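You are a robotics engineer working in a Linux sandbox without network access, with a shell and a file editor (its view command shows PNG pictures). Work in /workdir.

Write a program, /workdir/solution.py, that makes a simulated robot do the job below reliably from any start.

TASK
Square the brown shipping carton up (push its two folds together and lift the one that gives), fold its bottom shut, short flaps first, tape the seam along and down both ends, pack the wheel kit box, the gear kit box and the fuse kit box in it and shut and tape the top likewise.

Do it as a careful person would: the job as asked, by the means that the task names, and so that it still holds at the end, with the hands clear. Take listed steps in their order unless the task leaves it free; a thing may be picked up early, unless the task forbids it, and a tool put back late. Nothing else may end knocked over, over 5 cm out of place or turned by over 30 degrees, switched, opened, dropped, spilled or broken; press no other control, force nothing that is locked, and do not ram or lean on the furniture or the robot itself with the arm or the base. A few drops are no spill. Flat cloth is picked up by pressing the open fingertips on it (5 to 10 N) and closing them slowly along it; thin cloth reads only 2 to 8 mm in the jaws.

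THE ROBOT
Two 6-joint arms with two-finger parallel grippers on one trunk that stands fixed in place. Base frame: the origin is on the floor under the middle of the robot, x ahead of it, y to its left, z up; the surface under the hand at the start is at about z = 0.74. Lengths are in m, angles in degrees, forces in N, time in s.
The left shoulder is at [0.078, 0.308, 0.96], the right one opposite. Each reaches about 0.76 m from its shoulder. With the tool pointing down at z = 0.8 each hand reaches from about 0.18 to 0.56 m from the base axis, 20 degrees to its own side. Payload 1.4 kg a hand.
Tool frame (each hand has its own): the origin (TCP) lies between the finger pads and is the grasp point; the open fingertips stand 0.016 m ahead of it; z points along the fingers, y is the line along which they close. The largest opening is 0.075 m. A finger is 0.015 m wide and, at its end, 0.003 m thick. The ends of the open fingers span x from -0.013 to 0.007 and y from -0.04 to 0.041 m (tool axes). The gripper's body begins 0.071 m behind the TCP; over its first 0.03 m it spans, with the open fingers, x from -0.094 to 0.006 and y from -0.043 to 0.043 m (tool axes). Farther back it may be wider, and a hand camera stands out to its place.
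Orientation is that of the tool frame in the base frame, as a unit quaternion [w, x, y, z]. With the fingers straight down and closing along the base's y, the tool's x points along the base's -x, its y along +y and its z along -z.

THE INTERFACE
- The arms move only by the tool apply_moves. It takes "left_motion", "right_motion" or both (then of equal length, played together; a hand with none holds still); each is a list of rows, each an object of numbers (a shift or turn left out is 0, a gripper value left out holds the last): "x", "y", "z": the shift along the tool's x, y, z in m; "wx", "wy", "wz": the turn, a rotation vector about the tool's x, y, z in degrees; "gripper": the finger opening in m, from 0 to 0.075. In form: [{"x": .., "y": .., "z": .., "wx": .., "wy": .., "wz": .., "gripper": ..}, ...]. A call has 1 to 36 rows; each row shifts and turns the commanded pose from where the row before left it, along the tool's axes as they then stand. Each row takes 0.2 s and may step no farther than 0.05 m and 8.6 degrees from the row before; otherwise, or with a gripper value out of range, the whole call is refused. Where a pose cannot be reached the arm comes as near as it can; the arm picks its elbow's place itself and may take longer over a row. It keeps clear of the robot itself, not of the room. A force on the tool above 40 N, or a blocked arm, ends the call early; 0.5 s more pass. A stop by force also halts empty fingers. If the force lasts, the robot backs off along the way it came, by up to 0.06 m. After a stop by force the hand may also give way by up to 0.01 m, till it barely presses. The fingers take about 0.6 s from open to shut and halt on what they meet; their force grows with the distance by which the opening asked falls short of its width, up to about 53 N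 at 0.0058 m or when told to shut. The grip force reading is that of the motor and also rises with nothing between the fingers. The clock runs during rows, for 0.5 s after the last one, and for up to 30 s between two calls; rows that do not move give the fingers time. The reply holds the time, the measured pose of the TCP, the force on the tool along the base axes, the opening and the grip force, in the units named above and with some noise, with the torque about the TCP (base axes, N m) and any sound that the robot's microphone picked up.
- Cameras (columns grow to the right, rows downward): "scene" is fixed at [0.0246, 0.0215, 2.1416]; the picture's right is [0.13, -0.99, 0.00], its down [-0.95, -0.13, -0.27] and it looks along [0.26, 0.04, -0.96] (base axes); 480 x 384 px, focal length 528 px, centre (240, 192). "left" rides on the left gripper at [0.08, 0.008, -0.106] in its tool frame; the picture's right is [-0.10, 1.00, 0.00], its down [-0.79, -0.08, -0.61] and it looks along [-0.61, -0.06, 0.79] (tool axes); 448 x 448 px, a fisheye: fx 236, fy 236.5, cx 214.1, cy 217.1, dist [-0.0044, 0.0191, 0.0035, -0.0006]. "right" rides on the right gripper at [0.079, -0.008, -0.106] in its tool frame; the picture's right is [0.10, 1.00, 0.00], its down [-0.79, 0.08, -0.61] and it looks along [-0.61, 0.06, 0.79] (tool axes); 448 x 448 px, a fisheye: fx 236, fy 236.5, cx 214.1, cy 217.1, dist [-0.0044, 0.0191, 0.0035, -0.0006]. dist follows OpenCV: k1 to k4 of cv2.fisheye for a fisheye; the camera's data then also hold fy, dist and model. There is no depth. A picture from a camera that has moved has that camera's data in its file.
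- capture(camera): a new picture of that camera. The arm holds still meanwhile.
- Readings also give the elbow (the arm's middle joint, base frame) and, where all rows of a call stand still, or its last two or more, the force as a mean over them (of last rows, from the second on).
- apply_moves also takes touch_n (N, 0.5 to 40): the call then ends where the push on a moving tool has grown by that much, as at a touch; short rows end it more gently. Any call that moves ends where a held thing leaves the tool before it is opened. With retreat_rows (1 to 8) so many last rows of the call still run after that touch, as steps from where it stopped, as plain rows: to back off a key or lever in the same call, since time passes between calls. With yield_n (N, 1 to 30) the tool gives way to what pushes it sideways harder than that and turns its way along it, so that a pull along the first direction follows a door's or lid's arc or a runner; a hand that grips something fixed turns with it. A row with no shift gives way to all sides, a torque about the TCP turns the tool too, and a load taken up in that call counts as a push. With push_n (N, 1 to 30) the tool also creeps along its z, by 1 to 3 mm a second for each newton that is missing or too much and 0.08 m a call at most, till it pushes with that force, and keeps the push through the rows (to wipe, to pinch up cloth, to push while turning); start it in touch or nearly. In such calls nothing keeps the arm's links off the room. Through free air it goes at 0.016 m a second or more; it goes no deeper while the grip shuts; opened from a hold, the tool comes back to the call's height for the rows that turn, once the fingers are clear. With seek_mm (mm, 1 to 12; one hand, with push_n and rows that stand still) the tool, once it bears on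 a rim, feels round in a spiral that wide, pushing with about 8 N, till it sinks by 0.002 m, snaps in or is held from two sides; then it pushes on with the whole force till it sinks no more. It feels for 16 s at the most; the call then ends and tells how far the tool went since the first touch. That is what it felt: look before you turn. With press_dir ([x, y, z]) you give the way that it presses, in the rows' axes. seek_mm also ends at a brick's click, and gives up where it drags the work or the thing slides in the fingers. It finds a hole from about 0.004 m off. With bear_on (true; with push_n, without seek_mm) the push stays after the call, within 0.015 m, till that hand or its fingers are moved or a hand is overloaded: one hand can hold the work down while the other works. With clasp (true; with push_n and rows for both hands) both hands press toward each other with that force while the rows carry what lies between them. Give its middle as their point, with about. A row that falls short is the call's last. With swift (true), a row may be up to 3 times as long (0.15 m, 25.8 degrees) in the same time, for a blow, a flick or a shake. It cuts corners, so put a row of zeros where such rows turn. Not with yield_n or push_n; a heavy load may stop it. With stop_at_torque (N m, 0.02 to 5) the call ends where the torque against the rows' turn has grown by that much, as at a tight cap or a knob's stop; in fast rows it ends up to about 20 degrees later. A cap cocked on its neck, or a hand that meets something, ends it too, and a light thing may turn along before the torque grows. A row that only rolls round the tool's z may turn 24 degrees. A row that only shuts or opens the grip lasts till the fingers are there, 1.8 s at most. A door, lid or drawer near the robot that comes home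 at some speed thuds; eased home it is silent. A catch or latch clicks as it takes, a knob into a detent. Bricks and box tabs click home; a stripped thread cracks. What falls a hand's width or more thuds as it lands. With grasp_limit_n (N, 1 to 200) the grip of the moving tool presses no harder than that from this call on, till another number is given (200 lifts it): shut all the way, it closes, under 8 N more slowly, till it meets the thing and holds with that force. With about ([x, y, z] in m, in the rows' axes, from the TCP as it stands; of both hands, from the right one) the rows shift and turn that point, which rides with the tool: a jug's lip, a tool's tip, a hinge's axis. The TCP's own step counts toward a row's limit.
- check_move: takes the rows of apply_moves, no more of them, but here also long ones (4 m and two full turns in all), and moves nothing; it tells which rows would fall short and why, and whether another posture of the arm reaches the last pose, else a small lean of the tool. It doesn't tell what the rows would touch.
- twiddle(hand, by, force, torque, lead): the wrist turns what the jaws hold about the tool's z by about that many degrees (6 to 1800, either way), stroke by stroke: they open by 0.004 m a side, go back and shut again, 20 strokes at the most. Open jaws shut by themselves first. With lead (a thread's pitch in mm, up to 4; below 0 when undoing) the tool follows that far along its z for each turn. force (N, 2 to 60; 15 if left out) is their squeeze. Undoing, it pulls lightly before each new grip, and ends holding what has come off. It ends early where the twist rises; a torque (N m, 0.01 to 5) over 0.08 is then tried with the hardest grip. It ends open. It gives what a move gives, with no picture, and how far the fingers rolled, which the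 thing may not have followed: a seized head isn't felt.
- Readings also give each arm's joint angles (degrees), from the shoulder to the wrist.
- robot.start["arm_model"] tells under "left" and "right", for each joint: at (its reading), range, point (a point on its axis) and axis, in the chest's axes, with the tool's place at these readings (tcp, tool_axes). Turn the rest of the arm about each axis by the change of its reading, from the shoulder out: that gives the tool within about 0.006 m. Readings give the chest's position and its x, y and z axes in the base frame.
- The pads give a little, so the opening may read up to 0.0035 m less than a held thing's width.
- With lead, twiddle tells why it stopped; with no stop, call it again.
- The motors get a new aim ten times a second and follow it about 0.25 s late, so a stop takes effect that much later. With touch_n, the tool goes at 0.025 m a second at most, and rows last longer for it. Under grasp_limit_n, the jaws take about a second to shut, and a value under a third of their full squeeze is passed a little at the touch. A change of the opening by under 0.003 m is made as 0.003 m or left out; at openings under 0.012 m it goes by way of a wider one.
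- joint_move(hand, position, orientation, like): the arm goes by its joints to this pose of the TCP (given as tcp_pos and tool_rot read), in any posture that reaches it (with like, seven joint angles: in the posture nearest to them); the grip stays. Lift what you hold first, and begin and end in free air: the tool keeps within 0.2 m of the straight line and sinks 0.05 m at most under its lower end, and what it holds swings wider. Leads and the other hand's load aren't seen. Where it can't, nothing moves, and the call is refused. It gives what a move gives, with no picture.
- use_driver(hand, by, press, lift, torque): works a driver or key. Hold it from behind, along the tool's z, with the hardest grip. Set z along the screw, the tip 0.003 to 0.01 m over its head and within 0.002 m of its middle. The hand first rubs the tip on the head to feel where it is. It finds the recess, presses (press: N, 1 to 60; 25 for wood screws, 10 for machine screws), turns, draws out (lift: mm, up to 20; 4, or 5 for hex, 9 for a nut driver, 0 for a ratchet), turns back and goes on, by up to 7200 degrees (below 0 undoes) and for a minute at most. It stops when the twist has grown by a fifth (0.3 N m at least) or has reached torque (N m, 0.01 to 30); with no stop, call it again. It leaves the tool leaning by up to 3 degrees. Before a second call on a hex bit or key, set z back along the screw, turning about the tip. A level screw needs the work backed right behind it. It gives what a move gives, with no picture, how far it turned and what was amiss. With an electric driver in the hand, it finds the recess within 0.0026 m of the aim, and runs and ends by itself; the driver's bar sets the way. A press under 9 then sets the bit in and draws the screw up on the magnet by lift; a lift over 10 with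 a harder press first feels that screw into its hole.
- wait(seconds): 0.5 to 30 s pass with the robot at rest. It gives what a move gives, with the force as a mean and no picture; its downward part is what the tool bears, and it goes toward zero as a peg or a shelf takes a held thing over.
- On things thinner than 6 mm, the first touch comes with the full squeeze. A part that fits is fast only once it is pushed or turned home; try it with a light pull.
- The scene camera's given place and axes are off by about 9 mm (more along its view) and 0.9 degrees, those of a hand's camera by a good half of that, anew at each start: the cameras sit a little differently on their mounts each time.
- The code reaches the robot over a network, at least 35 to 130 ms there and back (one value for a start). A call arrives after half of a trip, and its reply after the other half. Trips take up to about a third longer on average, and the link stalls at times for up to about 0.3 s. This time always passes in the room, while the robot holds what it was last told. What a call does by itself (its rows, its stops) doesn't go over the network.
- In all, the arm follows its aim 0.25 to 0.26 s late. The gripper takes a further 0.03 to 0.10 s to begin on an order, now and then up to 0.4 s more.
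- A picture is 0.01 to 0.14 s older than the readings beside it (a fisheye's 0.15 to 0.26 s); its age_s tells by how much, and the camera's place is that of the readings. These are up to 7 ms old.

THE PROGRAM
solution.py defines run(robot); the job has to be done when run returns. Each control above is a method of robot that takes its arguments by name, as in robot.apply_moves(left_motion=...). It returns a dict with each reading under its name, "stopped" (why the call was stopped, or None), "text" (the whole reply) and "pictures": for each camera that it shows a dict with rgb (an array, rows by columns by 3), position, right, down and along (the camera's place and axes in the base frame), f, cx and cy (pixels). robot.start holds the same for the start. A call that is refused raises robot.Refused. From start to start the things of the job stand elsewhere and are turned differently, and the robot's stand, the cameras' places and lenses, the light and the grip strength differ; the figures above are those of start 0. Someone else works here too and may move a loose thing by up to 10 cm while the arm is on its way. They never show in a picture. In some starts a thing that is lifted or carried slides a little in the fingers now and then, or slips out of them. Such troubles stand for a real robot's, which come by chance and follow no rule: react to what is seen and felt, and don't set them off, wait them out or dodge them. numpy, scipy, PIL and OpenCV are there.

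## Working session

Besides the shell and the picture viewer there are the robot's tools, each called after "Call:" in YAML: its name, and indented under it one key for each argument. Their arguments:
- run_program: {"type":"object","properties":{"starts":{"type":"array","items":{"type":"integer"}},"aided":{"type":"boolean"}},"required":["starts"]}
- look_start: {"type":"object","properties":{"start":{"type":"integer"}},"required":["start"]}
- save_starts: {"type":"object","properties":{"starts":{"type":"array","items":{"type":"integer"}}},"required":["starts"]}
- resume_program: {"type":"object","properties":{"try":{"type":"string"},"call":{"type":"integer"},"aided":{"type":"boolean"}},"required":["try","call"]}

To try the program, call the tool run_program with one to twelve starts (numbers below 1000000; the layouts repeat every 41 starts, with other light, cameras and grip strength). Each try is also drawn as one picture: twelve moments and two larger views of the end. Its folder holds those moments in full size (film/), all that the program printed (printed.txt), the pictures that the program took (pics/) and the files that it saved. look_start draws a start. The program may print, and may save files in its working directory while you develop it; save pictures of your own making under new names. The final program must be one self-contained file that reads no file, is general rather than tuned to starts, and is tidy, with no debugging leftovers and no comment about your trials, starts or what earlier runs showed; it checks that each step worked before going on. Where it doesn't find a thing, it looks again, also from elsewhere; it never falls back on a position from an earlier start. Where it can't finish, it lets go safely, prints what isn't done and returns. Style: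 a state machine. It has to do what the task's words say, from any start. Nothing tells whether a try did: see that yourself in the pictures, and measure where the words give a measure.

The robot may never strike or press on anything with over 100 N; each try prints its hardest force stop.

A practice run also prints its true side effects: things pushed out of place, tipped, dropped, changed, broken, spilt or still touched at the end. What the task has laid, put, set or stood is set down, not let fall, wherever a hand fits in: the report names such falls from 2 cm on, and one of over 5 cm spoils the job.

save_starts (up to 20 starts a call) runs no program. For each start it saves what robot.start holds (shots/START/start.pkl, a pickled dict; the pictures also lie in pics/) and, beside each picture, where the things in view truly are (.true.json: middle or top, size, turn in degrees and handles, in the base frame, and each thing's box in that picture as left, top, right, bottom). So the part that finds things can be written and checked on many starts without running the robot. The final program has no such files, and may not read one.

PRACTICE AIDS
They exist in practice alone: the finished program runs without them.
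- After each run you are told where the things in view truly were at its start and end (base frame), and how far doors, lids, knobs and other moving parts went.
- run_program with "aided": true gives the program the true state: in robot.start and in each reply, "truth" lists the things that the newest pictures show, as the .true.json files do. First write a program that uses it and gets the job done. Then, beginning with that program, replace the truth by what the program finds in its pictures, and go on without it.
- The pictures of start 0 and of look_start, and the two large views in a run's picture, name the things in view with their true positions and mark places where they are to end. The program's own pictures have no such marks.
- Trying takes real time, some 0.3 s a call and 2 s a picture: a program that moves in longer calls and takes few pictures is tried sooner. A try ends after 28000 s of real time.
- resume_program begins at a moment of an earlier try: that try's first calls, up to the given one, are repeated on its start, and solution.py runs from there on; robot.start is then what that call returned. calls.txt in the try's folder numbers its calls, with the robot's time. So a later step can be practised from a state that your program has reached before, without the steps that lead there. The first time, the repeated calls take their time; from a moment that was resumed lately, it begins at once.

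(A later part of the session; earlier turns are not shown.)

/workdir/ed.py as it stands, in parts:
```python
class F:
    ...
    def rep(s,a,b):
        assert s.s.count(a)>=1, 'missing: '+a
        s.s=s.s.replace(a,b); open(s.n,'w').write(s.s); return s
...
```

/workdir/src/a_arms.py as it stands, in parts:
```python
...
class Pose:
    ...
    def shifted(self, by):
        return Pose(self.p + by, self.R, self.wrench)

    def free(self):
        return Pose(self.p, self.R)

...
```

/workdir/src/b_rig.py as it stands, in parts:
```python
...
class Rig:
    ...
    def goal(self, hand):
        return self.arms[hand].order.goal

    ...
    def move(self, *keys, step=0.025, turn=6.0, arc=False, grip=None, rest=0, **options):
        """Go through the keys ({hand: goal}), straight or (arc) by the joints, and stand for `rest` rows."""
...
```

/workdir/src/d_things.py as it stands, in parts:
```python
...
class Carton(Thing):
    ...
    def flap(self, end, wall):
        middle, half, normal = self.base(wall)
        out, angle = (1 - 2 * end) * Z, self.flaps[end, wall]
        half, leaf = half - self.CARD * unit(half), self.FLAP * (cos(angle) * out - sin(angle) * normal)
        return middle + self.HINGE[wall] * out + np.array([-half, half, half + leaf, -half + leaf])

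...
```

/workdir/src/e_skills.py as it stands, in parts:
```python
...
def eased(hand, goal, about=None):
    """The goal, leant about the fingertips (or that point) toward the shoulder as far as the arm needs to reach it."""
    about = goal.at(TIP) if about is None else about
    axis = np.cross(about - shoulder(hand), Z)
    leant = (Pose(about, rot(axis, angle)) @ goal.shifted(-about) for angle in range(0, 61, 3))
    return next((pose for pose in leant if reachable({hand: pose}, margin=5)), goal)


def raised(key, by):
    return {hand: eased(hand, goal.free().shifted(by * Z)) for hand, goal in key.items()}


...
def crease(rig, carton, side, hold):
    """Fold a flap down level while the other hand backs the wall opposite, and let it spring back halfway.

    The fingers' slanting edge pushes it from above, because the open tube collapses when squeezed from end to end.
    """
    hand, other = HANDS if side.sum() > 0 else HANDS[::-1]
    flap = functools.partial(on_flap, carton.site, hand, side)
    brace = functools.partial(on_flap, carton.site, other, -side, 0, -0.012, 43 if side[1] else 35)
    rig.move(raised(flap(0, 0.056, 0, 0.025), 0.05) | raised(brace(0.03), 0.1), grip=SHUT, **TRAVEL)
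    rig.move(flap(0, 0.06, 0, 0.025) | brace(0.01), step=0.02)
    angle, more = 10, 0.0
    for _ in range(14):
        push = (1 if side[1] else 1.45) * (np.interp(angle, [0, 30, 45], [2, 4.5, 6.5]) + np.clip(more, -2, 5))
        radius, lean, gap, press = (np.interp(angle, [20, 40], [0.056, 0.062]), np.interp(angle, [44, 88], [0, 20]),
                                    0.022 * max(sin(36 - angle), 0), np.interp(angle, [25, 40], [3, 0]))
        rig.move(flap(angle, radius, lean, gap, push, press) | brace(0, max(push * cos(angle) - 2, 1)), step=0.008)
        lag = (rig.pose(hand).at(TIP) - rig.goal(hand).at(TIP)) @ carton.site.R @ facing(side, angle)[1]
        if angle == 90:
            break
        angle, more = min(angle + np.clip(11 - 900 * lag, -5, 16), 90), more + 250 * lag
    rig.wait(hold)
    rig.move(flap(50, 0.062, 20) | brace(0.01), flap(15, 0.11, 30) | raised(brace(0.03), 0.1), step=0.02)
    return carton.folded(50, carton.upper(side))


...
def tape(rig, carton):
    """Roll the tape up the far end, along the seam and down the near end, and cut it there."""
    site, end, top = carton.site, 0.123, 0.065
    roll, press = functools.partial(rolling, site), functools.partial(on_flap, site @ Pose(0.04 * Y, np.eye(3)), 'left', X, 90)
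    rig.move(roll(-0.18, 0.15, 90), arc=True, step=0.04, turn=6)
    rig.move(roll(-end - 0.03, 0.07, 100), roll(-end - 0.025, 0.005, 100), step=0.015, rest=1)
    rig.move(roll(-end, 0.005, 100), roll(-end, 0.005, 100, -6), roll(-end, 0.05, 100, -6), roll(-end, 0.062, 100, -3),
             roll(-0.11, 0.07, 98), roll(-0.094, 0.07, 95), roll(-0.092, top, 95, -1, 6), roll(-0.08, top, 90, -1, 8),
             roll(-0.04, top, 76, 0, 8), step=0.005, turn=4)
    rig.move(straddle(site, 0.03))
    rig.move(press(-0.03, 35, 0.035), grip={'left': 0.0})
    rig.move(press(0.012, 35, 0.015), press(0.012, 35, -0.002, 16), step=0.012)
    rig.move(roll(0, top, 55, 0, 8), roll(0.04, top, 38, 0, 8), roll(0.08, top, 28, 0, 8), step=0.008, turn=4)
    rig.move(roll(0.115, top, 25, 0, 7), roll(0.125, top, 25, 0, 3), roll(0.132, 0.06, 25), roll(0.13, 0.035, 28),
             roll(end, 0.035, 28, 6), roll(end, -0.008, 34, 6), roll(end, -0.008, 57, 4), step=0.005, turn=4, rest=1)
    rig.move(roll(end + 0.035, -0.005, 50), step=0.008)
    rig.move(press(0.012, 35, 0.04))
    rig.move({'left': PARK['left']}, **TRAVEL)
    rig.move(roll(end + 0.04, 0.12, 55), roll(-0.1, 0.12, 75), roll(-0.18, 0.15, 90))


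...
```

```bash
cd /workdir; cat src/f_job.py; cat mk.sh; cat sm.sh; cat lg2.sh; cat dry2.py
```

```text
# ---------------------------------------------------------------- the job

SURVEY = {
    'left': [(16, 41, 49, 66, 58, 82), (22, 16, 136, -15, 45, 77), (-8, 2, 117, 65, 48, 97), (64, 1, 98, 78, 142, 82),
             (69, -29, 108, 72, 130, 59), (47, 14, 123, 21, 131, -51), (41, 29, 93, 69, 91, -89), (-8, 23, 77, 69, 45, -59)],
    'right': [(-31, 0, 146, 9, 54, 84), (39, -23, 120, 71, 141, 40), (-23, 44, 73, 77, 58, 46), (-6, 43, 40, 79, 115, 37),
              (13, 30, 88, 79, 127, -56), (30, 4, 115, 58, 128, -90), (9, 17, 76, 75, 59, -69), (-25, 24, 80, 65, 70, -67)]}
BERTHS = [(0.033, -0.03, 10, 0.022, -3), (-0.033, 0.0, -5, 0.0, 0), (0.033, 0.058, 9, -0.023, 18)]
SIGHT = unit([-0.2, 0, 1])
STANCES = [{'left': (-20, 24), 'right': (20, 24)}, {'left': (10, 33), 'right': (50, 33)}]
LIMITS = dict(survey=3, look=120, decide=200, lay=12, open=5, square=4, tumble=9, fold_short=16, fold_long=16, tape=6,
              inspect=6, put_back=8, pack=24, recover=12)


class Job:
    """The state machine. Each state is a method that returns the next one; `decide` picks it by what was last seen."""

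    def __init__(self, robot):
        self.rig, self.tries = Rig(robot), collections.Counter()
        self.carton, self.gun, self.kits = Carton(), Gun(), kits()
        self.before, self.mat, self.gun_home, self.taped, self.packed = None, None, None, 0, 0

    def run(self):
        state = self.survey
        while state and self.tries[state.__name__] < LIMITS[state.__name__]:
            self.tries[state.__name__] += 1
            try:
                state = state()
            except Trouble as trouble:
                print('%s: %s' % (state.__name__, trouble))
                state = self.recover
        if state:
            self.give_up()

    # ------------------------------------------------------------ seeing

    def viewpoint(self, hand, target, turn, pitch, distance):
        """The tool's pose whose camera shows the target, as nearly at that turn, pitch and distance as the arm can."""
        camera, pitches = self.rig.arms[hand].mount.p, sorted(range(0, 61, 3), key=lambda other: abs(other - pitch))
        for share, farther, pitch in itertools.product((1, 0.7, 0.4, 0), (1, 0.85, 1.2), pitches):
            R = down(azimuth(target - shoulder(hand)) + share * turn, pitch)
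            goal = Pose(target - R @ (camera + farther * distance * SIGHT), R)
            if reachable({hand: goal}, margin=5):
                return goal
        raise Trouble('the %s hand cannot look at %s' % (hand, np.round(target, 2)))

    def views_of(self, target, stance, distance=0.42):
        self.rig.move({hand: self.viewpoint(hand, target, *stance[hand], distance) for hand in stance},
                      grip=dict.fromkeys(stance, 0.075), rest=SETTLE, **TRAVEL)
        return [self.rig.view(hand) for hand in stance]

    def survey(self):
        """Look around with both hands, calibrate the arms by the pictures and find the things in them."""
        rig, views, roll = self.rig, [], 8 * (self.tries['survey'] - 1) * np.eye(6)[5]
        for pair in zip(*SURVEY.values()):
            rig.move({hand: forward(hand, q + roll) for hand, q in zip(HANDS, pair)}, rest=SETTLE, **TRAVEL)
            views += [rig.view(hand) for hand in HANDS]
        errors, share = calibrate(views, {hand: arm.mount for hand, arm in rig.arms.items()})
        for hand, arm in rig.arms.items():
            arm.errors = errors[hand]
        for view in views:
            view.pose = camera_pose(view.hand, view.q, rig.arms[view.hand].mount, errors[view.hand])
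        self.carton, self.gun, *self.kits = things = [thing.found(views) for thing in (self.carton, self.gun, *self.kits)]
        if share < 0.3 or any(thing.fit < thing.sure / 2 for thing in things):
            return self.survey
        wheel, gear, fuse = (kit.pose.p for kit in self.kits)
        self.mat = np.median([wheel, gear - 0.09 * X, fuse + 0.09 * X], 0)
        return self.look

    def look(self):
        """Find the carton: as the last step was to leave it, or as it was before that step."""
        views, aim = [], self.carton
        for stance in STANCES:
            views += self.views_of(aim.pose.p, stance)
            seen = self.carton.refined(views)
            if seen.fit < 1.25 * seen.sure:
                seen = best([seen] + [guess.refined(views, 60) for guess in (self.carton, self.before) if guess])
            if seen.fit > 1.25 * seen.sure and seen.near(aim, 0.05, 180):
                break
            aim = seen if seen.fit > seen.sure else aim
        if seen.fit < seen.sure:
            raise Trouble('the carton is not to be seen')
        self.carton = self.before = seen.rested()
        return self.decide

    def find(self, hand, thing):
        """Look for a kit box or the gun where it should be, then around there and from elsewhere."""
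        views, target = [], thing.pose.p
        for stance, distance in (((0, 8), 0.32), ((25, 25), 0.4), ((-25, 35), 0.42)):
            views += self.views_of(target, {hand: stance}, distance)
            seen = thing.refined(views)
            if seen.fit < 1.5 * seen.sure:
                seen = best([seen, self.settled(thing.found(views)).checked(views)])
            if seen.fit > seen.sure:
                return seen
        raise Trouble('the %s is not to be seen' % thing.name)

    def settled(self, thing):
        """The thing at the height of what it stands on."""
        if not isinstance(thing, Kit):
            return thing
        padded = self.carton.holds(thing) or (np.abs(thing.pose.p - self.mat)[:2] < (0.14, 0.075)).all()
        return thing.moved((TABLE + 0.008 * padded - thing.pose.p[2]) * Z)

    # ------------------------------------------------------------ deciding

    def place(self, step):
        """Where the carton, a kit or the gun is to be for a step: within reach, and clear of the other things."""
        x, y, _ = self.mat
        near, right = max(x - 0.1, 0.39), max(y - 0.44, self.gun.pose.p[1] + 0.26, -0.28)
        return np.array({'spin': (x - 0.07, y - 0.35), 'square': (max(x - 0.125, 0.39), y - 0.385), 'fold': (near, min(y - 0.22, -0.05)),
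                         'tape': (max(near, 0.44), min(y - 0.225, -0.145)), 'pack': (near, right),
                         'stage': (max(x - 0.155, 0.31), right + (0.225, 0.23, 0.28)[self.packed % 3]),
                         'gun': (max(x - 0.07, 0.42), y - 0.64)}[step])

    def astray(self, step, yaw, distance=0.02, turn=5):
        return (np.linalg.norm(self.carton.pose.p[:2] - self.place(step)) > distance
                or abs(wrap(self.carton.yaw - yaw, 360 if self.carton.spread < 10 else 180)) > turn)

    def decide(self):
        carton = self.carton
        if carton.spread < 10:
            return self.lay if self.astray('square', 90) else self.open
        if carton.turns == 0 and abs(carton.spread - 90) > 5:
            return self.square
        if self.gun_home and (self.taped == 2 or carton.turns != (1, 3)[self.taped]):
            return self.put_back
        if self.taped == 2:
            return None
        if carton.turns != (1, 3)[self.taped]:
            return self.tumble
        if self.taped and self.packed < 3:
            return self.pack
        return self.fold_short if min(carton.bends(Y, -Y)) < 80 and max(carton.bends(X, -X)) < 30 else self.fold_long

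    # ------------------------------------------------------------ the steps

    def lay(self):
        turn = wrap(90 - self.carton.yaw)
        self.carton = slide(self.rig, self.carton, self.place('spin' if abs(turn) > 40 else 'square'), np.clip(turn, -40, 40))
        return self.look

    def open(self):
        self.carton = prise(self.rig, self.carton, min(17 + 3 * self.tries['open'], 26))
        return self.look

    def square(self):
        self.carton = square(self.rig, self.carton, 135, 6 * self.tries['square'])
        return self.look

    def tumble(self):
        if self.carton.turns == 1 and self.astray('fold', 90, 0.06, 12):
            self.carton = shift(self.rig, self.carton, self.place('fold'), 90)
        else:
            self.carton = tumble(self.rig, self.carton, self.place('fold'))
        return self.look

    def fold_short(self):
        fresh = [side for side in (-Y, Y) if self.carton.bends(side)[0] < 35]
        if self.astray('fold', 90, 0.04, 10):
            self.carton = shift(self.rig, self.carton, self.place('fold'), 90)
        elif fresh:
            self.carton = crease(self.rig, self.carton, fresh[0], 0.5)
        else:
            self.carton = overfold(self.rig, self.carton, 8)
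        return self.look

    def fold_long(self):
        fresh = [side for side in (-X, X) if self.carton.bends(side)[0] < 38]
        if self.astray('tape', 128, 0.02, 4.5):
            self.carton = shift(self.rig, self.carton, self.place('tape'), 127)
        elif fresh:
            self.carton = crease(self.rig, self.carton, fresh[0], 4)
        else:
            return self.tape
        return self.look

    def take_gun(self, grasp):
        self.gun = take(self.rig, 'right', self.gun, grasp)
        self.gun_home = self.gun_home or self.gun

    def move_gun(self, after):
        grasp = turning_grasp(self.gun, after)
        self.take_gun(grasp)
        self.rig.move(*({'right': carried(at, grasp, 0.012)} for at in (self.gun, after)), step=0.015, turn=4)
        self.gun = put(self.rig, after, after.rise)

    def tape(self):
        """Lay the gun ready if need be, hold the long flaps shut with the left hand and tape with the right one."""
        rig, wall = self.rig, self.mat[1] - 0.885
        self.carton = hold_shut(rig, self.carton)
        self.gun = self.find('right', self.gun)
        if not handy(self.gun, wall, 3):
            self.move_gun(handy_place(self.gun, self.place('gun'), wall))
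        self.take_gun(TAPING_GRASP)
        low, high = carried(self.gun, TAPING_GRASP, 0.07), eased('right', carried(self.gun.moved(0.03 * Y), TAPING_GRASP, 0.2))
        rig.move({'right': low}, {'right': high}, step=0.02)
        rig.heard.clear()
        tape(rig, self.carton)
        rig.move({'right': high}, arc=True, step=0.04, turn=6)
        rig.move({'right': low}, step=0.02)
        put(rig, self.gun, self.gun.rise)
        return self.inspect

    def inspect(self):
        """The seam counts as taped if the tape was heard to be cut and shows along it and on both ends."""
        self.look()
        views = (self.views_of(self.carton.site.at((0, 0.06, 0.05)), {'left': (0, 33)}, 0.36)
                 + self.views_of(self.carton.site.at((0, -0.112, 0.03)), {'right': (75, 20)}, 0.3))
        shut = min(self.carton.bends(X, -X)) > 70
        if shut and self.rig.heard['snap'] and not (self.carton.tape_contrast(views) < 0.06).any():
            self.taped += 1
        return self.decide

    def put_back(self):
        self.gun = self.find('right', self.gun)
        if self.gun.near(self.gun_home, 0.02, 10):
            self.gun_home = None
            return self.look
        self.move_gun(self.gun_home)
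        return self.put_back

    def pack(self):
        """Bring the next kit box a step nearer to its berth; it counts as packed once it is seen in the carton."""
        if self.astray('pack', 90, 0.03, 8):
            self.carton = shift(self.rig, self.carton, self.place('pack'), 90)
            return self.look
        kit, berth = self.kits[self.packed], BERTHS[self.packed]

        def in_reach():
            return self.carton.holds(kit) or reachable({'right': carried(kit.headed(90), grasp_of(kit, *berth[3:]), 0.015)})

        hand = 'right' if in_reach() else 'left'
        self.rig.move({other: PARK[other] for other in HANDS if other != hand}, **TRAVEL)
        kit = self.kits[self.packed] = self.find(hand, kit)
        if self.carton.holds(kit):
            self.packed += 1
            return self.look
        if in_reach() == (hand == 'right'):
            self.kits[self.packed] = (stow(self.rig, kit, self.carton, berth) if hand == 'right'
                                      else hand_over(self.rig, kit, self.place('stage')))
        return self.pack

    # ------------------------------------------------------------ when something goes wrong

    def recover(self):
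        """Draw the hands back. What one of them still holds goes back; what it has lost is sought below it."""
        rig = self.rig
        if rig.held and abs(rig.width(rig.held[0]) - rig.held[1].width) > 0.008:
            (hand, thing, grasp), rig.held = rig.held, None
            lost = self.settled(thing.moved(((rig.pose(hand) @ grasp.inverse()).p - thing.pose.p) * [1, 1, 0]))
            if isinstance(thing, Kit):
                self.kits[self.packed] = lost
            else:
                self.gun = lost
        withdraw(rig)
        if rig.held:
            hand, thing, grasp = rig.held
            rig.move(raised({hand: rig.goal(hand)}, max(1.0 - rig.goal(hand).p[2], 0)))
            rig.move({hand: eased(hand, carried(thing, grasp, 0.2))}, arc=True, step=0.04, turn=6)
            put(rig, thing, thing.rise)
        return self.survey if self.mat is None else self.look

    def give_up(self):
        with contextlib.suppress(Trouble):
            self.recover()
        steps = ['squaring the carton up', 'shutting and taping its bottom', *('packing the ' + kit.name for kit in self.kits),
                 'shutting and taping its top']
        done = (self.carton.turns > 0) + self.taped + self.packed
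        print('Not done: ' + ', '.join(steps[done:] + ['putting the tape gun back'] * bool(self.gun_home)))


def run(robot):
    Job(robot).run()
#!/bin/bash
# mk.sh "dict(opts)" [ck.pkl] [patch.py]  -> dev solution.py
(cat src/?_*.py dev2.py; echo "OPT = ${1:-{\}}"; if [ -n "$2" ]; then echo "CHECKPOINT = '$(base64 -w0 $2)'"; else echo "CHECKPOINT = None"; fi; [ -n "$3" ] && cat $3) > solution.py
python3 -c "exec(open('solution.py').read())"; date
#!/bin/bash
# sm.sh [run prefix] [grep -v pattern] : short logs of the last run call
p=${1:-$(./last.sh | sed 's/.*runs.//;s/_.*//')}
for d in runs/${p}_*; do echo "#### $d"; grep -Ev "${2:-^  \. }" $d/log.txt | cut -c1-${3:-170}; done
#!/bin/bash
# lg2.sh regex [run] : short log plus the call lines that match
d=${2:-$(./last.sh)}; awk -v r="$1" '!/^  \. /||$0~r' $d/log.txt | sed 's/^ *\. //;s/^ *//' | cut -c1-170
"""kinematic dry run of the job over layouts: reach and clearance per skill"""
import sys, pickle, glob, inspect, starts
for _f in sorted(glob.glob('src/?_*.py')): exec(compile(open(_f).read(),_f,'exec'))
exec(open('geo3.py').read().replace('0.043,z,0.004','0.040,z,0.003'))
SK=('slide','prise','square','tumble','shift','crease','overfold','hold_shut','move_gun','take_gun','tape','hand_over','stow','look','find','survey','pack','inspect')
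class Stub:
    def __init__(s,n): s.start=pickle.load(open('shots/%d/start.pkl'%n,'rb'))
def where():
    f=sys._getframe(2)
    while f:
        if f.f_code.co_name in SK:
            name='%s:%d'%(f.f_code.co_name,f.f_lineno)
            if f.f_code.co_name=='look': return name+'<'+where.last
            where.last=f.f_code.co_name; return name
        f=f.f_back
def gun_pts(P):
    L=[(x,-0.017,0,0.016) for x in (-0.14,-0.11,-0.08,-0.05)]+[(0.036+0.04*cos(a),0.009+0.04*sin(a),z,0.015) for a in range(0,360,45) for z in (-0.012,0.012)]+[(0.14,-0.0505,z,0.012) for z in (-0.015,0.015)]+[(0.12,-0.025,z,0.01) for z in (-0.018,0.018)]
    L=np.array(L); return np.c_[P.at(L[:,:3]),L[:,3]]
def panel_d(P,panels):
    out=[]
    for q in panels:
        a,b=q[1]-q[0],q[3]-q[0]; R=np.column_stack([unit(a),unit(b),unit(np.cross(a,b))])
        out.append(boxd(P,q.mean(0),np.array([np.linalg.norm(a)/2,np.linalg.norm(b)/2,0.0015]),R).min())
    return min(out)
def note(kind,v,extra=''):
    k=(note.at,kind)
    if k not in OUT or v<OUT[k][0]: OUT[k]=(v,extra+'/t%d'%JOB.carton.turns)
def orders(self,goals):
    out=[self.order]; note.at=where()
    for g in goals:
        q,m=inverse(self.hand,g); lim=np.minimum(q-JOINT_RANGE[:,0],JOINT_RANGE[:,1]-q)
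        note('reach '+self.hand[0],m,'J%d'%(lim.argmin()+1) if lim.min()<=m+1e-9 else 'len'); out.append(Order(g,q,np.zeros(6),g))
    return out
def send(self,orders,options):
    note.at=where(); S=self.secs=getattr(self,'secs',0)+0.6+0.2*len(next(iter(orders.values())))
    free=sys._getframe(1).f_locals['arc'] or note.at.startswith(('stow','hand_over'))
    C=JOB.carton.pose.at(JOB.carton.panels())+0.004*Z
    for row in zip(*orders.values()):
        for h,o in zip(orders,row): self.arms[h].order=o
        P={h:arm_pts(h,inverse(h,a.order.goal)[0],a.opening if a.opening else HELD.get(h,0))+[0,0,0.004,0] for h,a in self.arms.items()}
        G=None
        if HELD.get('gun') is not None: G=gun_pts(self.goal('right')@HELD['gun'].inverse())+[0,0,0.004,0]
        for h in orders:
            obs=dict(OBS); 
            if JOB.packed==3 or note.at.startswith(('hand_over','pack')): obs.pop('kits')
            d,k=clear(np.delete(P[h],[0,11],0),obs); note('room '+h[0],1000*d,k)
            if free: note('free '+h[0],1000*panel_d(P[h],C))
            if note.at.startswith('overfold'): note('carton long '+h[0],1000*panel_d(P[h],C[[1,3,5,7,9,11]]))
            if note.at.startswith('crease'):
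                L=sys._getframe(2).f_locals; e,w=JOB.carton.upper(L['side']); skip=[w,4+4*e+w] if h==L['hand'] else [(w+2)%4]
                note('carton flaps %s%s'%(h[0],L['side'][:2].astype(int)),*min((1000*panel_d(P[h],C[k:k+1]),'p%d'%k) for k in range(12) if k not in skip))
            if G is None: note('gun '+h[0],1000*apart(P[h],gun_pts(JOB.gun.pose)+[0,0,0.004,0])) if 'gun' not in note.at and not note.at.startswith('tape') else 0
        if G is not None:
            obs=dict(OBS); obs.pop('table')
            if JOB.packed==3: obs.pop('kits')
            d,k=clear(np.vstack([G,G[:3]]),obs); note('gunroom',1000*d,k); note('gunleft',1000*apart(G,P['left']))
            if free: note('guncarton',1000*panel_d(G,C))
        if note.at.startswith(('shift','tumble','look')): note('cartonroom',*(lambda d,k:(1000*d,k))(*clear(np.c_[C.reshape(-1,3),np.zeros(48)],{k:v for k,v in OBS.items() if k!='table' and (k!='kits' or JOB.packed<3)})))
        note('arms',1000*apart(P['left'],P['right']))
def grip(self,hand,opening,limit=200):
    self.arms[hand].opening=opening; f=sys._getframe(1)
    if f.f_code.co_name=='take' and not opening:
        HELD[hand]=f.f_locals['thing'].width
        if isinstance(f.f_locals['thing'],Gun): HELD['gun']=f.f_locals['grasp']
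    elif opening: HELD.pop('gun',None); HELD.pop(hand,None)
    return HELD.get(hand,opening)
Arm.orders=orders; Rig.send=send; Rig.grip=grip; Rig.wait=lambda s,t:setattr(s,'secs',s.secs+t); Rig.view=lambda s,h:None
Thing.refined=Carton.refined=Thing.checked=lambda s,*a,**k:s.but(fit=1)
Rig.width=lambda s,h:HELD.get(h,0); Carton.tape_contrast=lambda s,v:np.ones(4); _tape=tape
def tape(rig,c): _tape(rig,c); rig.heard.update(["snap"])
def survey(self):
    for pair in zip(*SURVEY.values()): self.rig.move({hand: forward(hand, np.array(q, float)) for hand, q in zip(HANDS, pair)}, **TRAVEL)
    self.mat=np.r_[W,0]; return self.look
Job.survey=survey
LIM={'free':22,'cartonroom':10,'reach':2,'room':8,'carton':4,'gun':8,'gunroom':10,'gunleft':30,'guncarton':10,'arms':15}
def one(n):
    global OUT,JOB,OBS,HELD,W
    T=starts.things(n); W=T['wheel kit box']['centre'][:2]; OBS=room(W); OUT={}; HELD={}; JOB=Job(Stub(n))
    c=T['brown shipping carton back wall']; u=rot(Z,-90)@c['axis']; rnd=np.random.default_rng(n)
    JOB.carton=JOB.carton.moved((np.array(c['centre'])+0.075*u)*[1,1,0],azimuth(u)-90)
    g=T.get('red tape gun',dict(centre=[W[0]+rnd.uniform(0,0.08),W[1]-rnd.uniform(0.69,0.74),0],yaw=rnd.uniform(-5,25))); JOB.gun=JOB.gun.moved(np.array(g['centre'])*[1,1,0],g['yaw'])
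    JOB.kits=[k.moved(np.array(T[k.name]['centre'])*[1,1,0],-90) for k in JOB.kits]
    state=JOB.survey; k=0
    try:
        while state and k<300: state=state(); k+=1
        if k==300: OUT[('loop','reach')]=(-99,'')
    except (Trouble,StopIteration) as e: OUT[(repr(e),'reach')]=(-99,'')
    return n,W,JOB.rig.secs,{k:v for k,v in OUT.items() if v[0]<LIM[k[1].split()[0]]}
if __name__=='__main__':
    N=list(range(40)) if sys.argv[1]=='all' else [int(a) for a in sys.argv[1].split(',')]
    ALL=collections.defaultdict(list); secs=[]
    for n,W,t,bad in multiprocessing.Pool(2).imap(one,N):
        secs.append(t)
        for k,v in bad.items(): ALL[k].append((v[0],n,v[1]))
    print('secs',min(secs),max(secs))
    for k,L in ALL.items():
        if len(sys.argv)>2 and not re.match(sys.argv[2],k[0]): continue
        L.sort(); print('%-24s %-9s n=%d '%(*k,len(L)),' '.join('s%d:%.0f%s'%(n,v,e) for v,n,e in L[:4]))
```

```bash
cd /workdir; export OMP_NUM_THREADS=1; sed -i "s/'square': (max(x - 0.125, 0.39), y - 0.385)/'square': (max(x - 0.125, 0.39), y - 0.395)/" src/f_job.py; time python3 dry2.py 19,2,10; cat dev2.py; cat ed.py; sed -n 205,212p src/e_skills.py | head -0; cat src/?_*.py | wc -l
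```

```text
secs 909.600000000008 932.0000000000082
crease:205               carton flaps l[ 0 -1] n=3  s19:3p8/t3 s10:3p8/t3 s2:3p8/t3
crease:211               reach l   n=1  s19:-15J3/t1
look:76<crease           reach l   n=1  s19:-8J3/t1
tape:326                 reach r   n=1  s19:-15J3/t1
tape:327                 reach r   n=1  s19:-2J3/t1
tape:340                 reach r   n=1  s19:-15J3/t1
tape:202                 reach r   n=1  s19:-14J3/t1
stow:370                 free r    n=3  s19:8/t3 s10:8/t3 s2:17/t3
stow:371                 free r    n=3  s19:8/t3 s10:8/t3 s2:16/t3
stow:372                 free r    n=3  s10:14/t3 s19:14/t3 s2:14/t3
stow:373                 free r    n=3  s19:-7/t3 s2:-6/t3 s10:-5/t3
crease:211               carton flaps l[ 0 -1] n=2  s10:4p8/t3 s2:4p4/t1
tape:335                 room r    n=2  s2:2mast/t1 s10:2mast/t1
stow:370                 room r    n=1  s2:7kits/t3
square:104               room l    n=1  s10:7kits/t0
hand_over:362            free l    n=1  s10:19/t3

# ---------------------------------------------------------------- development only
import pickle, base64, time, traceback, sys, types
_LOG = []
def log(*a):
    if not _LOG: _LOG.append(open('log.txt', 'w'))
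    print(*a, file=_LOG[0], flush=True)
def f3(v): return '[' + ' '.join('%.3f' % a for a in v) + ']'
def f0(v): return '[' + ' '.join('%d' % round(a) for a in v) + ']'
D = types.SimpleNamespace(truth={}, job=None, looks=[], gauge=Pose([0, 0, -0.004], np.eye(3)), state='', true=None)
class Counted:
    def __init__(s, robot, n=0):
        s.robot, s.n, s.start, s.Refused = robot, n, robot.start, robot.Refused
    def __getattr__(s, name):
        f = getattr(s.robot, name)
        def call(**k):
            s.n += 1
            r = f(**k)
            if name == 'capture': D.truth.update({t['name']: t for t in r.get('truth') or []})
            else:
                D.truth = {}
                extra = [l for l in r['text'].split('\n') if l and not l.startswith(('stops so far', 'time', 'left_', 'right_', 'chest', 'left joints', 'right joints'))]
                if extra: log('   >> #%d' % s.n, ' | '.join(extra)[:200].replace('heard: ', '').replace('rip, ', 'r'))
            return r
        return call
def caller():
    f = sys._getframe(2)
    while f.f_code.co_name in ('move', 'send', '_send'): f = f.f_back
    return '%s:%d' % (f.f_code.co_name, f.f_lineno - f.f_code.co_firstlineno)
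_send0 = Rig.send
def _send(g, orders, options):
    try: _send0(g, orders, options)
    finally:
        for h in orders:
            P, G = g.pose(h), orders[h][-1].goal
            log('  . #%d %s %s p%s e%s er%s F%s ff%s g%.0f' % (g.robot.n, caller(), h[0], f3(P.at(TIP)), f0((P.at(TIP) - G.at(TIP)) * 1000), f0(rotvec(P.R @ G.R.T)), f0(g.reading[h + '_force']), f0(G.wrench[:3]), 1000 * g.width(h)))
    if re.match(OPT.get('peek', '$'), caller()): peek(caller())
Rig.send = _send
NAMES = ('left', 'back', 'right', 'front')
def true_carton(prior):
    T = {k.replace('brown shipping carton', '').strip(): t for k, t in D.truth.items() if 'carton' in k}
    c = prior.but(flaps=prior.flaps.copy()); known = np.zeros((2, 4), bool)
    for w, n in enumerate(NAMES):
        if n + ' wall' in T: c.spread = 180 - T[n + ' wall']['now'] if n == 'back' else T[n + ' wall']['now']
        for e, m in enumerate(('bottom', 'top')):
            if '%s %s flap' % (n, m) in T: c.flaps[e, w] = T['%s %s flap' % (n, m)]['now']; known[e, w] = True
    A, B = [], []
    for w, n in enumerate(NAMES):
        t = T.get('' if n == 'front' else n + ' wall')
        if t: A.append(c.wall(w).mean(0)); B.append(t['centre'])
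        for e, m in enumerate(('bottom', 'top')):
            t = T.get('%s %s flap' % (n, m))
            if t: A += [c.flap(e, w).mean(0), c.flap(e, w)[:2].mean(0)]; B += [t['centre'], t['pivot']]
    if len(A) < 4: return None
    A, B = np.array(A), D.gauge.at(np.array(B)); R = Rotation.align_vectors(B - B.mean(0), A - A.mean(0))[0].as_matrix()
    return c.but(pose=Pose(B.mean(0) - R @ A.mean(0), R), known=known)
def true_thing(thing):
    if isinstance(thing, Carton): return true_carton(thing)
    t = D.truth.get('red tape gun' if isinstance(thing, Gun) else thing.name)
    if not t: return None
    p = np.array(t['centre']) - (0 if isinstance(thing, Gun) else thing.size[2] / 2) * Z
    return thing.but(pose=D.gauge @ Pose(p, rot(Z, t['yaw'])), tilt=t['tilt'])
def tell(t):
    if t is None: return 'None'
    s = '%s y%.0f' % (f3(t.pose.p), t.yaw)
    if isinstance(t, Carton):
        tilt = math.degrees(math.acos(min(1, np.abs(t.pose.R[2]).max())))
        s += ' t%d%s sp%.0f ' % (t.turns, '+%.0f' % tilt if tilt > 1.5 else '', t.spread) + ''.join(f0(f) if np.abs(f).max() > 2.5 else '-' for f in t.flaps)
    return s + (' tilt%d' % t.tilt if getattr(t, 'tilt', 0) else '')
def peek(tag):
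    D.job.rig.robot.capture(camera='scene'); t = true_carton(D.true or D.job.carton); D.true = t or D.true
    log('   peek', tag, tell(t))
def pack_view(v):
    return dict(png=cv2.imencode('.png', v.rgb)[1].tobytes(), hand=v.hand, q=v.q, p=v.pose.p, R=v.pose.R, focal=v.focal, centre=v.centre, lens=v.lens)
def dump(t): return t and dict(vars(t), pose=(t.pose.p, t.pose.R), cls=type(t).__name__)
def watch(cls, name):
    plain = getattr(cls, name)
    def method(self, views, *a, **k):
        if getattr(D, 'busy', 0): return plain(self, views, *a, **k)
        D.busy = 1; t0 = time.time()
        try: seen = plain(self, views, *a, **k)
        finally: D.busy = 0
        true = true_thing((D.true or self) if cls is Carton else self)
        if cls is Carton and true: D.true = true
        D.looks.append(dict(state=D.state, n=D.job.rig.robot.n, how=name, views=[pack_view(v) for v in views] if name != 'found' or cls is Carton or D.state != 'survey' else None, prior=dump(self), seen=dump(seen), true=dump(true)))
        err = ''
        if true and seen:
            err = ' e%s %.0f' % (f0(1000 * (seen.pose.p - true.pose.p)[:2]), wrap(seen.yaw - true.yaw, 180))
            if cls is Carton and true.spread > 10: err += ' s%.0f f%s' % (seen.spread - true.spread, f0((seen.flaps - true.flaps)[true.turns // 2]))
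        log('  %s %s %s%s fit%.2f' % (name[0], getattr(self, 'name', cls.__name__)[:3], tell(true) if true else '?' + tell(seen), err, seen.fit if seen else 0))
        if true and name == 'refined' and cls.__name__ in OPT.get('truth', '') and (cls is not Carton or true.spread > 10):
            if cls is Carton:
                R = rot(Z, true.yaw - 90) @ rot(Y, 90 * true.turns) @ Carton().pose.R
                return true.but(pose=Pose(true.pose.p, R)).rested()
            return true
        return seen
    setattr(cls, name, method)
for _c in (Carton, Gun, Kit):
    for _n in ('found', 'refined', 'checked'): watch(_c, _n)
_tc = Carton.tape_contrast
def _tape_contrast(c, views):
    out = _tc(c, views); log('  tape', f3(out), dict(D.job.rig.heard)); return out
Carton.tape_contrast = _tape_contrast
_print = print
def print(*a, **k):
    if not k: log('!!', *a)
    _print(*a, **k)
_view0 = Rig.view
def _view(g, hand):
    v = _view0(g, hand)
    if D.state == 'survey': D.early = {**getattr(D, 'early', {}), **D.truth}; D.truth = dict(D.early)
    return v
Rig.view = _view
def gauge(job):
    P = [(t.pose.p, s.pose.p) for s in job.kits + [job.carton] * 3 for t in [true_thing(s)] if t and np.linalg.norm(t.pose.p - s.pose.p) < 0.04]
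    if len(P) < 4: return
    A, B = (np.array(P)[:, k, :2] @ [1, 1j] for k in (0, 1)); w = np.angle(np.vdot(A - A.mean(), B - B.mean())); t = B.mean() - np.exp(1j * w) * A.mean()
    D.gauge = Pose([t.real, t.imag, -0.004], rot(Z, math.degrees(w))); log('  gauge %s %.1f' % (f3(D.gauge.p), math.degrees(w)))
def freeze(o):
    if isinstance(o, Pose): return ('#P', o.p, o.R, o.wrench)
    if isinstance(o, Order): return ('#O', [freeze(x) for x in o])
    if isinstance(o, (Thing, Arm, Rig, Job)): return ('#C', type(o).__name__, {k: freeze(v) for k, v in vars(o).items() if k not in ('robot', 'views')})
    if type(o) is dict: return {k: freeze(v) for k, v in o.items() if k not in ('pictures', 'truth')}
    if type(o) in (list, tuple): return [freeze(x) for x in o]
    return o
def thaw(o):
    if type(o) is tuple and o and type(o[0]) is str:
        if o[0] == '#P': return Pose(*o[1:])
        if o[0] == '#O': return Order(*thaw(o[1]))
        if o[0] == '#C':
            c = globals()[o[1]]; x = c.__new__(c); vars(x).update(thaw(o[2])); return x
    if type(o) is dict: return {k: thaw(v) for k, v in o.items()}
    if type(o) is list: return [thaw(x) for x in o]
    return o
def traced(name, f):
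    @functools.wraps(f)
    def state(job):
        D.state = name; n = job.rig.robot.n
        if name not in ('look', 'decide'): log('== %s #%d t%.0f' % (name, n, job.rig.reading['time']))
        if name != 'survey' and n != getattr(D, 'saved', 0):
            D.saved = n
            pickle.dump(dict(job=freeze(job), n=n, state=name, gauge=freeze(D.gauge), true=freeze(D.true)), open('ck_%d.pkl' % n, 'wb'))
        if eval(OPT.get('stop', '0'), globals(), dict(job=job, state=name)): return None
        out = f(job)
        if name == 'survey': gauge(job)
        return out
    return state
def run(robot):
    if CHECKPOINT:
        ck = pickle.loads(base64.b64decode(CHECKPOINT)); init = Rig.__init__; Rig.__init__ = lambda g, r: None; job = Job(robot); Rig.__init__ = init; vars(job).update(vars(thaw(ck['job'])))
        job.rig.robot = Counted(robot, ck['n']); D.gauge, D.true = thaw(ck['gauge']), thaw(ck['true']); Job.survey = functools.wraps(Job.survey)(lambda j: getattr(j, ck['state'])); job.tries['survey'] = 0; job.tries[ck['state']] -= 1
    else: job = Job(Counted(robot))
    D.job = job
    for name in STATES:
        if hasattr(Job, name) and not (CHECKPOINT and name == 'survey'): setattr(Job, name, traced(name, getattr(Job, name)))
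    try: job.run()
    except Exception: log('!!', [(x.name, x.lineno) for x in traceback.extract_tb(sys.exc_info()[2])][2:], repr(sys.exc_info()[1])[:200])
    log('== end #%d t%.0f' % (job.rig.robot.n, job.rig.reading['time']))
    pickle.dump(D.looks, open('looks.pkl', 'wb'))
STATES = 'survey look decide lay open square tumble pack fold_short fold_long tape inspect put_back recover give_up'.split()
class F:
    def __init__(s,name): s.n='/workdir/'+name; s.s=open(s.n).read()
    def rep(s,a,b):
        assert s.s.count(a)>=1, 'missing: '+a
        s.s=s.s.replace(a,b); open(s.n,'w').write(s.s); return s
    def cut(s,a,b,new):
        i=s.s.index(a); j=s.s.index(b,i+1) if b else len(s.s); s.s=s.s[:i]+new+s.s[j:]; open(s.n,'w').write(s.s); return s
1458
real	0m18.931s
user	0m27.461s
sys	0m0.203s
```

```bash
cd /workdir; export OMP_NUM_THREADS=1; python3 - <<'E'
from ed import F
f=F('src/e_skills.py')
f.rep("""def raised(key, by):
    return {hand: eased(hand, goal.free().shifted(by * Z)) for hand, goal in key.items()}
""","""def easy(key):
    return {hand: eased(hand, goal) for hand, goal in key.items()}


def raised(key, by):
    return easy({hand: goal.free().shifted(by * Z) for hand, goal in key.items()})
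""")
f.rep("flap(15, 0.11, 30) | raised(brace(0.03), 0.1), step=0.02)","easy(flap(15, 0.11, 30)) | raised(brace(0.03), 0.1), step=0.02)")
f.rep("""    rig.move(roll(-0.18, 0.15, 90), arc=True, step=0.04, turn=6)
""","""    rig.move(easy(roll(-0.18, 0.15, 90)), arc=True, step=0.04, turn=6)
""")
f.rep("roll(-0.1, 0.12, 75), roll(-0.18, 0.15, 90))","roll(-0.1, 0.12, 75), easy(roll(-0.18, 0.15, 90)))")
E
time python3 dry2.py all
```

```text
secs 853.000000000007 956.6000000000087
square:108               room l    n=31  s0:7kits/t0 s12:7kits/t0 s39:7kits/t0 s26:7kits/t0
crease:209               carton flaps l[ 0 -1] n=40  s22:3p8/t3 s24:3p8/t3 s34:3p8/t3 s19:3p8/t3
crease:215               carton flaps l[ 0 -1] n=34  s34:4p4/t1 s4:4p4/t1 s8:4p8/t3 s15:4p8/t3
tape:339                 room r    n=39  s0:2mast/t1 s1:2mast/t1 s2:2mast/t1 s3:2mast/t1
hand_over:366            free l    n=36  s0:13/t3 s26:13/t3 s28:13/t3 s4:13/t3
stow:374                 room r    n=14  s14:7kits/t3 s23:7kits/t3 s28:7kits/t3 s4:7kits/t3
stow:374                 free r    n=40  s5:8/t3 s38:8/t3 s13:8/t3 s18:8/t3
stow:375                 free r    n=40  s5:8/t3 s13:8/t3 s18:8/t3 s25:8/t3
stow:376                 free r    n=40  s17:14/t3 s10:14/t3 s12:14/t3 s21:14/t3
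stow:377                 free r    n=40  s19:-7/t3 s2:-6/t3 s24:-6/t3 s34:-6/t3
slide:58                 gun r     n=1  s3:8/t0
look:76<survey           cartonroom n=1  s37:4leaflet/t0
real	2m53.601s
user	5m40.818s
sys	0m0.159s
```

```bash
cd /workdir; export OMP_NUM_THREADS=1; ./mk.sh "dict()"
```

```text
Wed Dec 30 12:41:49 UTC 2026
```

Call:
run_program:
  starts: [51,60]
  aided: true

```text
start 51: the program ran to its end; ended at 561 s after 241 calls; force stops 0; side effects: none; picture: runs/061_start51/film.png
truly, at the start (base frame, m): brown shipping carton middle [0.517, -0.09, 0.742], turned -79.0 degrees; wheel kit box middle [0.475, 0.285, 0.765], turned -90.0 degrees; brown shipping carton inside top [0.473, -0.099, 0.818], turned -79.0 degrees; gear kit box middle [0.567, 0.285, 0.768], turned -90.0 degrees; fuse kit box middle [0.387, 0.285, 0.762], turned -90.0 degrees; oak board middle [0.4, 0.54, 0.865], turned -90.0 degrees; battery lead middle [0.494, 0.723, 0.854], turned -90.0 degrees; sanding block middle [0.56, 0.5, 0.865], turned -90.0 degrees; brown shipping carton left bottom flap middle [0.427, -0.072, 0.748], turned to 0.0 degrees (shut 90.0, open 0.0); brown shipping carton front bottom flap middle [0.429, -0.107, 0.742], turned to 0.0 degrees (shut 90.0, open 0.0); battery lead middle [0.53, 0.723, 0.854], turned -90.0 degrees; brown shipping carton back bottom flap middle [0.457, -0.254, 0.751], turned to 0.0 degrees (shut 90.0, open 0.0); brown shipping carton left wall middle [0.51, -0.056, 0.748], turned to 2.0 degrees (shut 90.0, open 0.0); brown shipping carton back wall middle [0.544, -0.238, 0.751], turned to 178.0 degrees (shut 90.0, open 0.0); order board middle [0.475, 0.285, 0.744], turned -90.0 degrees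; brown shipping carton left top flap middle [0.593, -0.04, 0.748], turned to 0.0 degrees (shut 90.0, open 0.0)
truly, at the end (base frame, m): brown shipping carton middle [0.377, -0.193, 0.866], turned -47.0 degrees; wheel kit box middle [0.475, 0.286, 0.765], turned -90.0 degrees; brown shipping carton inside top [0.433, -0.141, 0.911], turned -47.0 degrees; gear kit box middle [0.567, 0.285, 0.768], turned -90.0 degrees; fuse kit box middle [0.387, 0.286, 0.762], turned -90.0 degrees; brown shipping carton front bottom flap middle [0.399, -0.172, 0.94], turned to 53.4 degrees (shut 90.0, open 0.0); brown shipping carton left bottom flap middle [0.383, -0.09, 0.908], turned to 98.0 degrees (shut 90.0, open 0.0); brown shipping carton back bottom flap middle [0.47, -0.113, 0.94], turned to 53.4 degrees (shut 90.0, open 0.0); brown shipping carton left wall middle [0.358, -0.061, 0.866], turned to 87.8 degrees (shut 90.0, open 0.0); brown shipping carton right bottom flap middle [0.487, -0.196, 0.908], turned to 97.9 degrees (shut 90.0, open 0.0); brown shipping carton back wall middle [0.493, -0.092, 0.866], turned to 92.2 degrees (shut 90.0, open 0.0); brown shipping carton right wall middle [0.512, -0.224, 0.866], turned to 87.8 degrees (shut 90.0, open 0.0); brown shipping carton left top flap middle [0.358, -0.061, 0.782], turned to 0.0 degrees (shut 90.0, open 0.0); brown shipping carton front top flap middle [0.378, -0.193, 0.778], turned to 1.7 degrees (shut 90.0, open 0.0); brown shipping carton back top flap middle [0.493, -0.092, 0.778], turned to 0.2 degrees (shut 90.0, open 0.0); brown shipping carton right top flap middle [0.512, -0.224, 0.782], turned to -0.0 degrees (shut 90.0, open 0.0)
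truly, parts that move: brown shipping carton left bottom flap turns from 90 (shut) to 0 (open) degrees: 0 at the start, 0 to 162.3 on the way, 98 at the end; brown shipping carton front bottom flap turns from 90 (shut) to 0 (open) degrees: 0 at the start, -0.2 to 90.6 on the way, 53.4 at the end; brown shipping carton back bottom flap turns from 90 (shut) to 0 (open) degrees: 0 at the start, 0 to 90.6 on the way, 53.4 at the end; brown shipping carton left wall turns from 90 (shut) to 0 (open) degrees: 2 at the start, 2 to 135 on the way, 87.8 at the end; brown shipping carton back wall turns from 90 (shut) to 0 (open) degrees: 178 at the start, 45 to 178 on the way, 92.2 at the end; brown shipping carton left top flap turns from 90 (shut) to 0 (open) degrees: 0 at the start, 0 to 0 on the way, 0 at the end; brown shipping carton back top flap turns from 90 (shut) to 0 (open) degrees: 0 at the start, -1 to 1.3 on the way, 0.2 at the end; brown shipping carton front top flap turns from 90 (shut) to 0 (open) degrees: 0 at the start, -0.7 to 3.3 on the way, 1.7 at the end
tape: the tape gun is no longer where it was
tape: the tape gun is no longer where it was
tape: the tape gun is no longer where it was
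tape: the tape gun is no longer where it was
tape: the tape gun is no longer where it was
tape: the tape gun is no longer where it was
Not done: shutting and taping its bottom, packing the wheel kit box, packing the gear kit box, packing the fuse kit box, shutting and taping its top, putting the tape gun back

start 60: the program ran to its end; ended at 591 s after 244 calls; force stops 0; side effects: none; picture: runs/061_start60/film.png
truly, at the start (base frame, m): brown shipping carton middle [0.541, -0.23, 0.742], turned -100.0 degrees; wheel kit box middle [0.575, 0.135, 0.765], turned -90.0 degrees; brown shipping carton inside top [0.497, -0.222, 0.818], turned -100.0 degrees; gear kit box middle [0.667, 0.135, 0.768], turned -90.0 degrees; fuse kit box middle [0.487, 0.135, 0.762], turned -90.0 degrees; oak board middle [0.5, 0.39, 0.865], turned -90.0 degrees; battery lead middle [0.594, 0.573, 0.854], turned -90.0 degrees; brown shipping carton left bottom flap middle [0.464, -0.18, 0.748], turned to 0.0 degrees (shut 90.0, open 0.0); battery lead middle [0.63, 0.573, 0.854], turned -90.0 degrees; brown shipping carton front bottom flap middle [0.454, -0.214, 0.742], turned to 0.0 degrees (shut 90.0, open 0.0); sanding block middle [0.66, 0.35, 0.865], turned -90.0 degrees; brown shipping carton back bottom flap middle [0.427, -0.362, 0.751], turned to 0.0 degrees (shut 90.0, open 0.0); brown shipping carton left wall middle [0.547, -0.195, 0.748], turned to 2.0 degrees (shut 90.0, open 0.0); brown shipping carton back wall middle [0.514, -0.377, 0.751], turned to 178.0 degrees (shut 90.0, open 0.0); brown shipping carton left top flap middle [0.631, -0.211, 0.748], turned to 0.0 degrees (shut 90.0, open 0.0); brown shipping carton front top flap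 middle [0.628, -0.246, 0.742], turned to 0.0 degrees (shut 90.0, open 0.0)
truly, at the end (base frame, m): brown shipping carton middle [0.399, -0.198, 0.866], turned -52.0 degrees; wheel kit box middle [0.575, 0.135, 0.765], turned -90.0 degrees; gear kit box middle [0.667, 0.135, 0.768], turned -90.0 degrees; fuse kit box middle [0.487, 0.135, 0.762], turned -90.0 degrees; brown shipping carton front bottom flap middle [0.423, -0.179, 0.94], turned to 53.4 degrees (shut 90.0, open 0.0); brown shipping carton left bottom flap middle [0.415, -0.096, 0.908], turned to 98.3 degrees (shut 90.0, open 0.0); brown shipping carton back bottom flap middle [0.5, -0.128, 0.94], turned to 53.4 degrees (shut 90.0, open 0.0); brown shipping carton left wall middle [0.393, -0.065, 0.866], turned to 87.4 degrees (shut 90.0, open 0.0); brown shipping carton right bottom flap middle [0.508, -0.211, 0.909], turned to 96.9 degrees (shut 90.0, open 0.0); brown shipping carton back wall middle [0.524, -0.109, 0.866], turned to 92.6 degrees (shut 90.0, open 0.0); brown shipping carton right wall middle [0.53, -0.242, 0.866], turned to 87.4 degrees (shut 90.0, open 0.0); brown shipping carton left top flap middle [0.394, -0.065, 0.782], turned to 0.6 degrees (shut 90.0, open 0.0); brown shipping carton front top flap middle [0.399, -0.197, 0.778], turned to 0.8 degrees (shut 90.0, open 0.0); brown shipping carton back top flap middle [0.524, -0.109, 0.778], turned to 0.4 degrees (shut 90.0, open 0.0); brown shipping carton right top flap middle [0.53, -0.242, 0.782], turned to 0.1 degrees (shut 90.0, open 0.0); order board middle [0.575, 0.135, 0.744], turned -90.0 degrees
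truly, parts that move: brown shipping carton left bottom flap turns from 90 (shut) to 0 (open) degrees: 0 at the start, 0 to 163 on the way, 98.3 at the end; brown shipping carton front bottom flap turns from 90 (shut) to 0 (open) degrees: 0 at the start, 0 to 90.6 on the way, 53.4 at the end; brown shipping carton back bottom flap turns from 90 (shut) to 0 (open) degrees: 0 at the start, -3.6 to 90.5 on the way, 53.4 at the end; brown shipping carton left wall turns from 90 (shut) to 0 (open) degrees: 2 at the start, 2 to 135 on the way, 87.4 at the end; brown shipping carton back wall turns from 90 (shut) to 0 (open) degrees: 178 at the start, 45 to 178 on the way, 92.6 at the end; brown shipping carton left top flap turns from 90 (shut) to 0 (open) degrees: 0 at the start, 0 to 0.7 on the way, 0.6 at the end; brown shipping carton front top flap turns from 90 (shut) to 0 (open) degrees: 0 at the start, -0.8 to 3.5 on the way, 0.8 at the end; brown shipping carton back top flap turns from 90 (shut) to 0 (open) degrees: 0 at the start, -1.3 to 0.6 on the way, 0.4 at the end
tape: the tape gun is no longer where it was
tape: the tape gun is no longer where it was
tape: the tape gun is no longer where it was
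tape: the tape gun is no longer where it was
tape: the tape gun is no longer where it was
tape: stopped in row 14 (left hand): the arm was blocked (hand on something outside); the commanded pose is now the measured one
Not done: shutting and taping its bottom, packing the wheel kit box, packing the gear kit box, packing the fuse kit box, shutting and taping its top, putting the tape gun back
```

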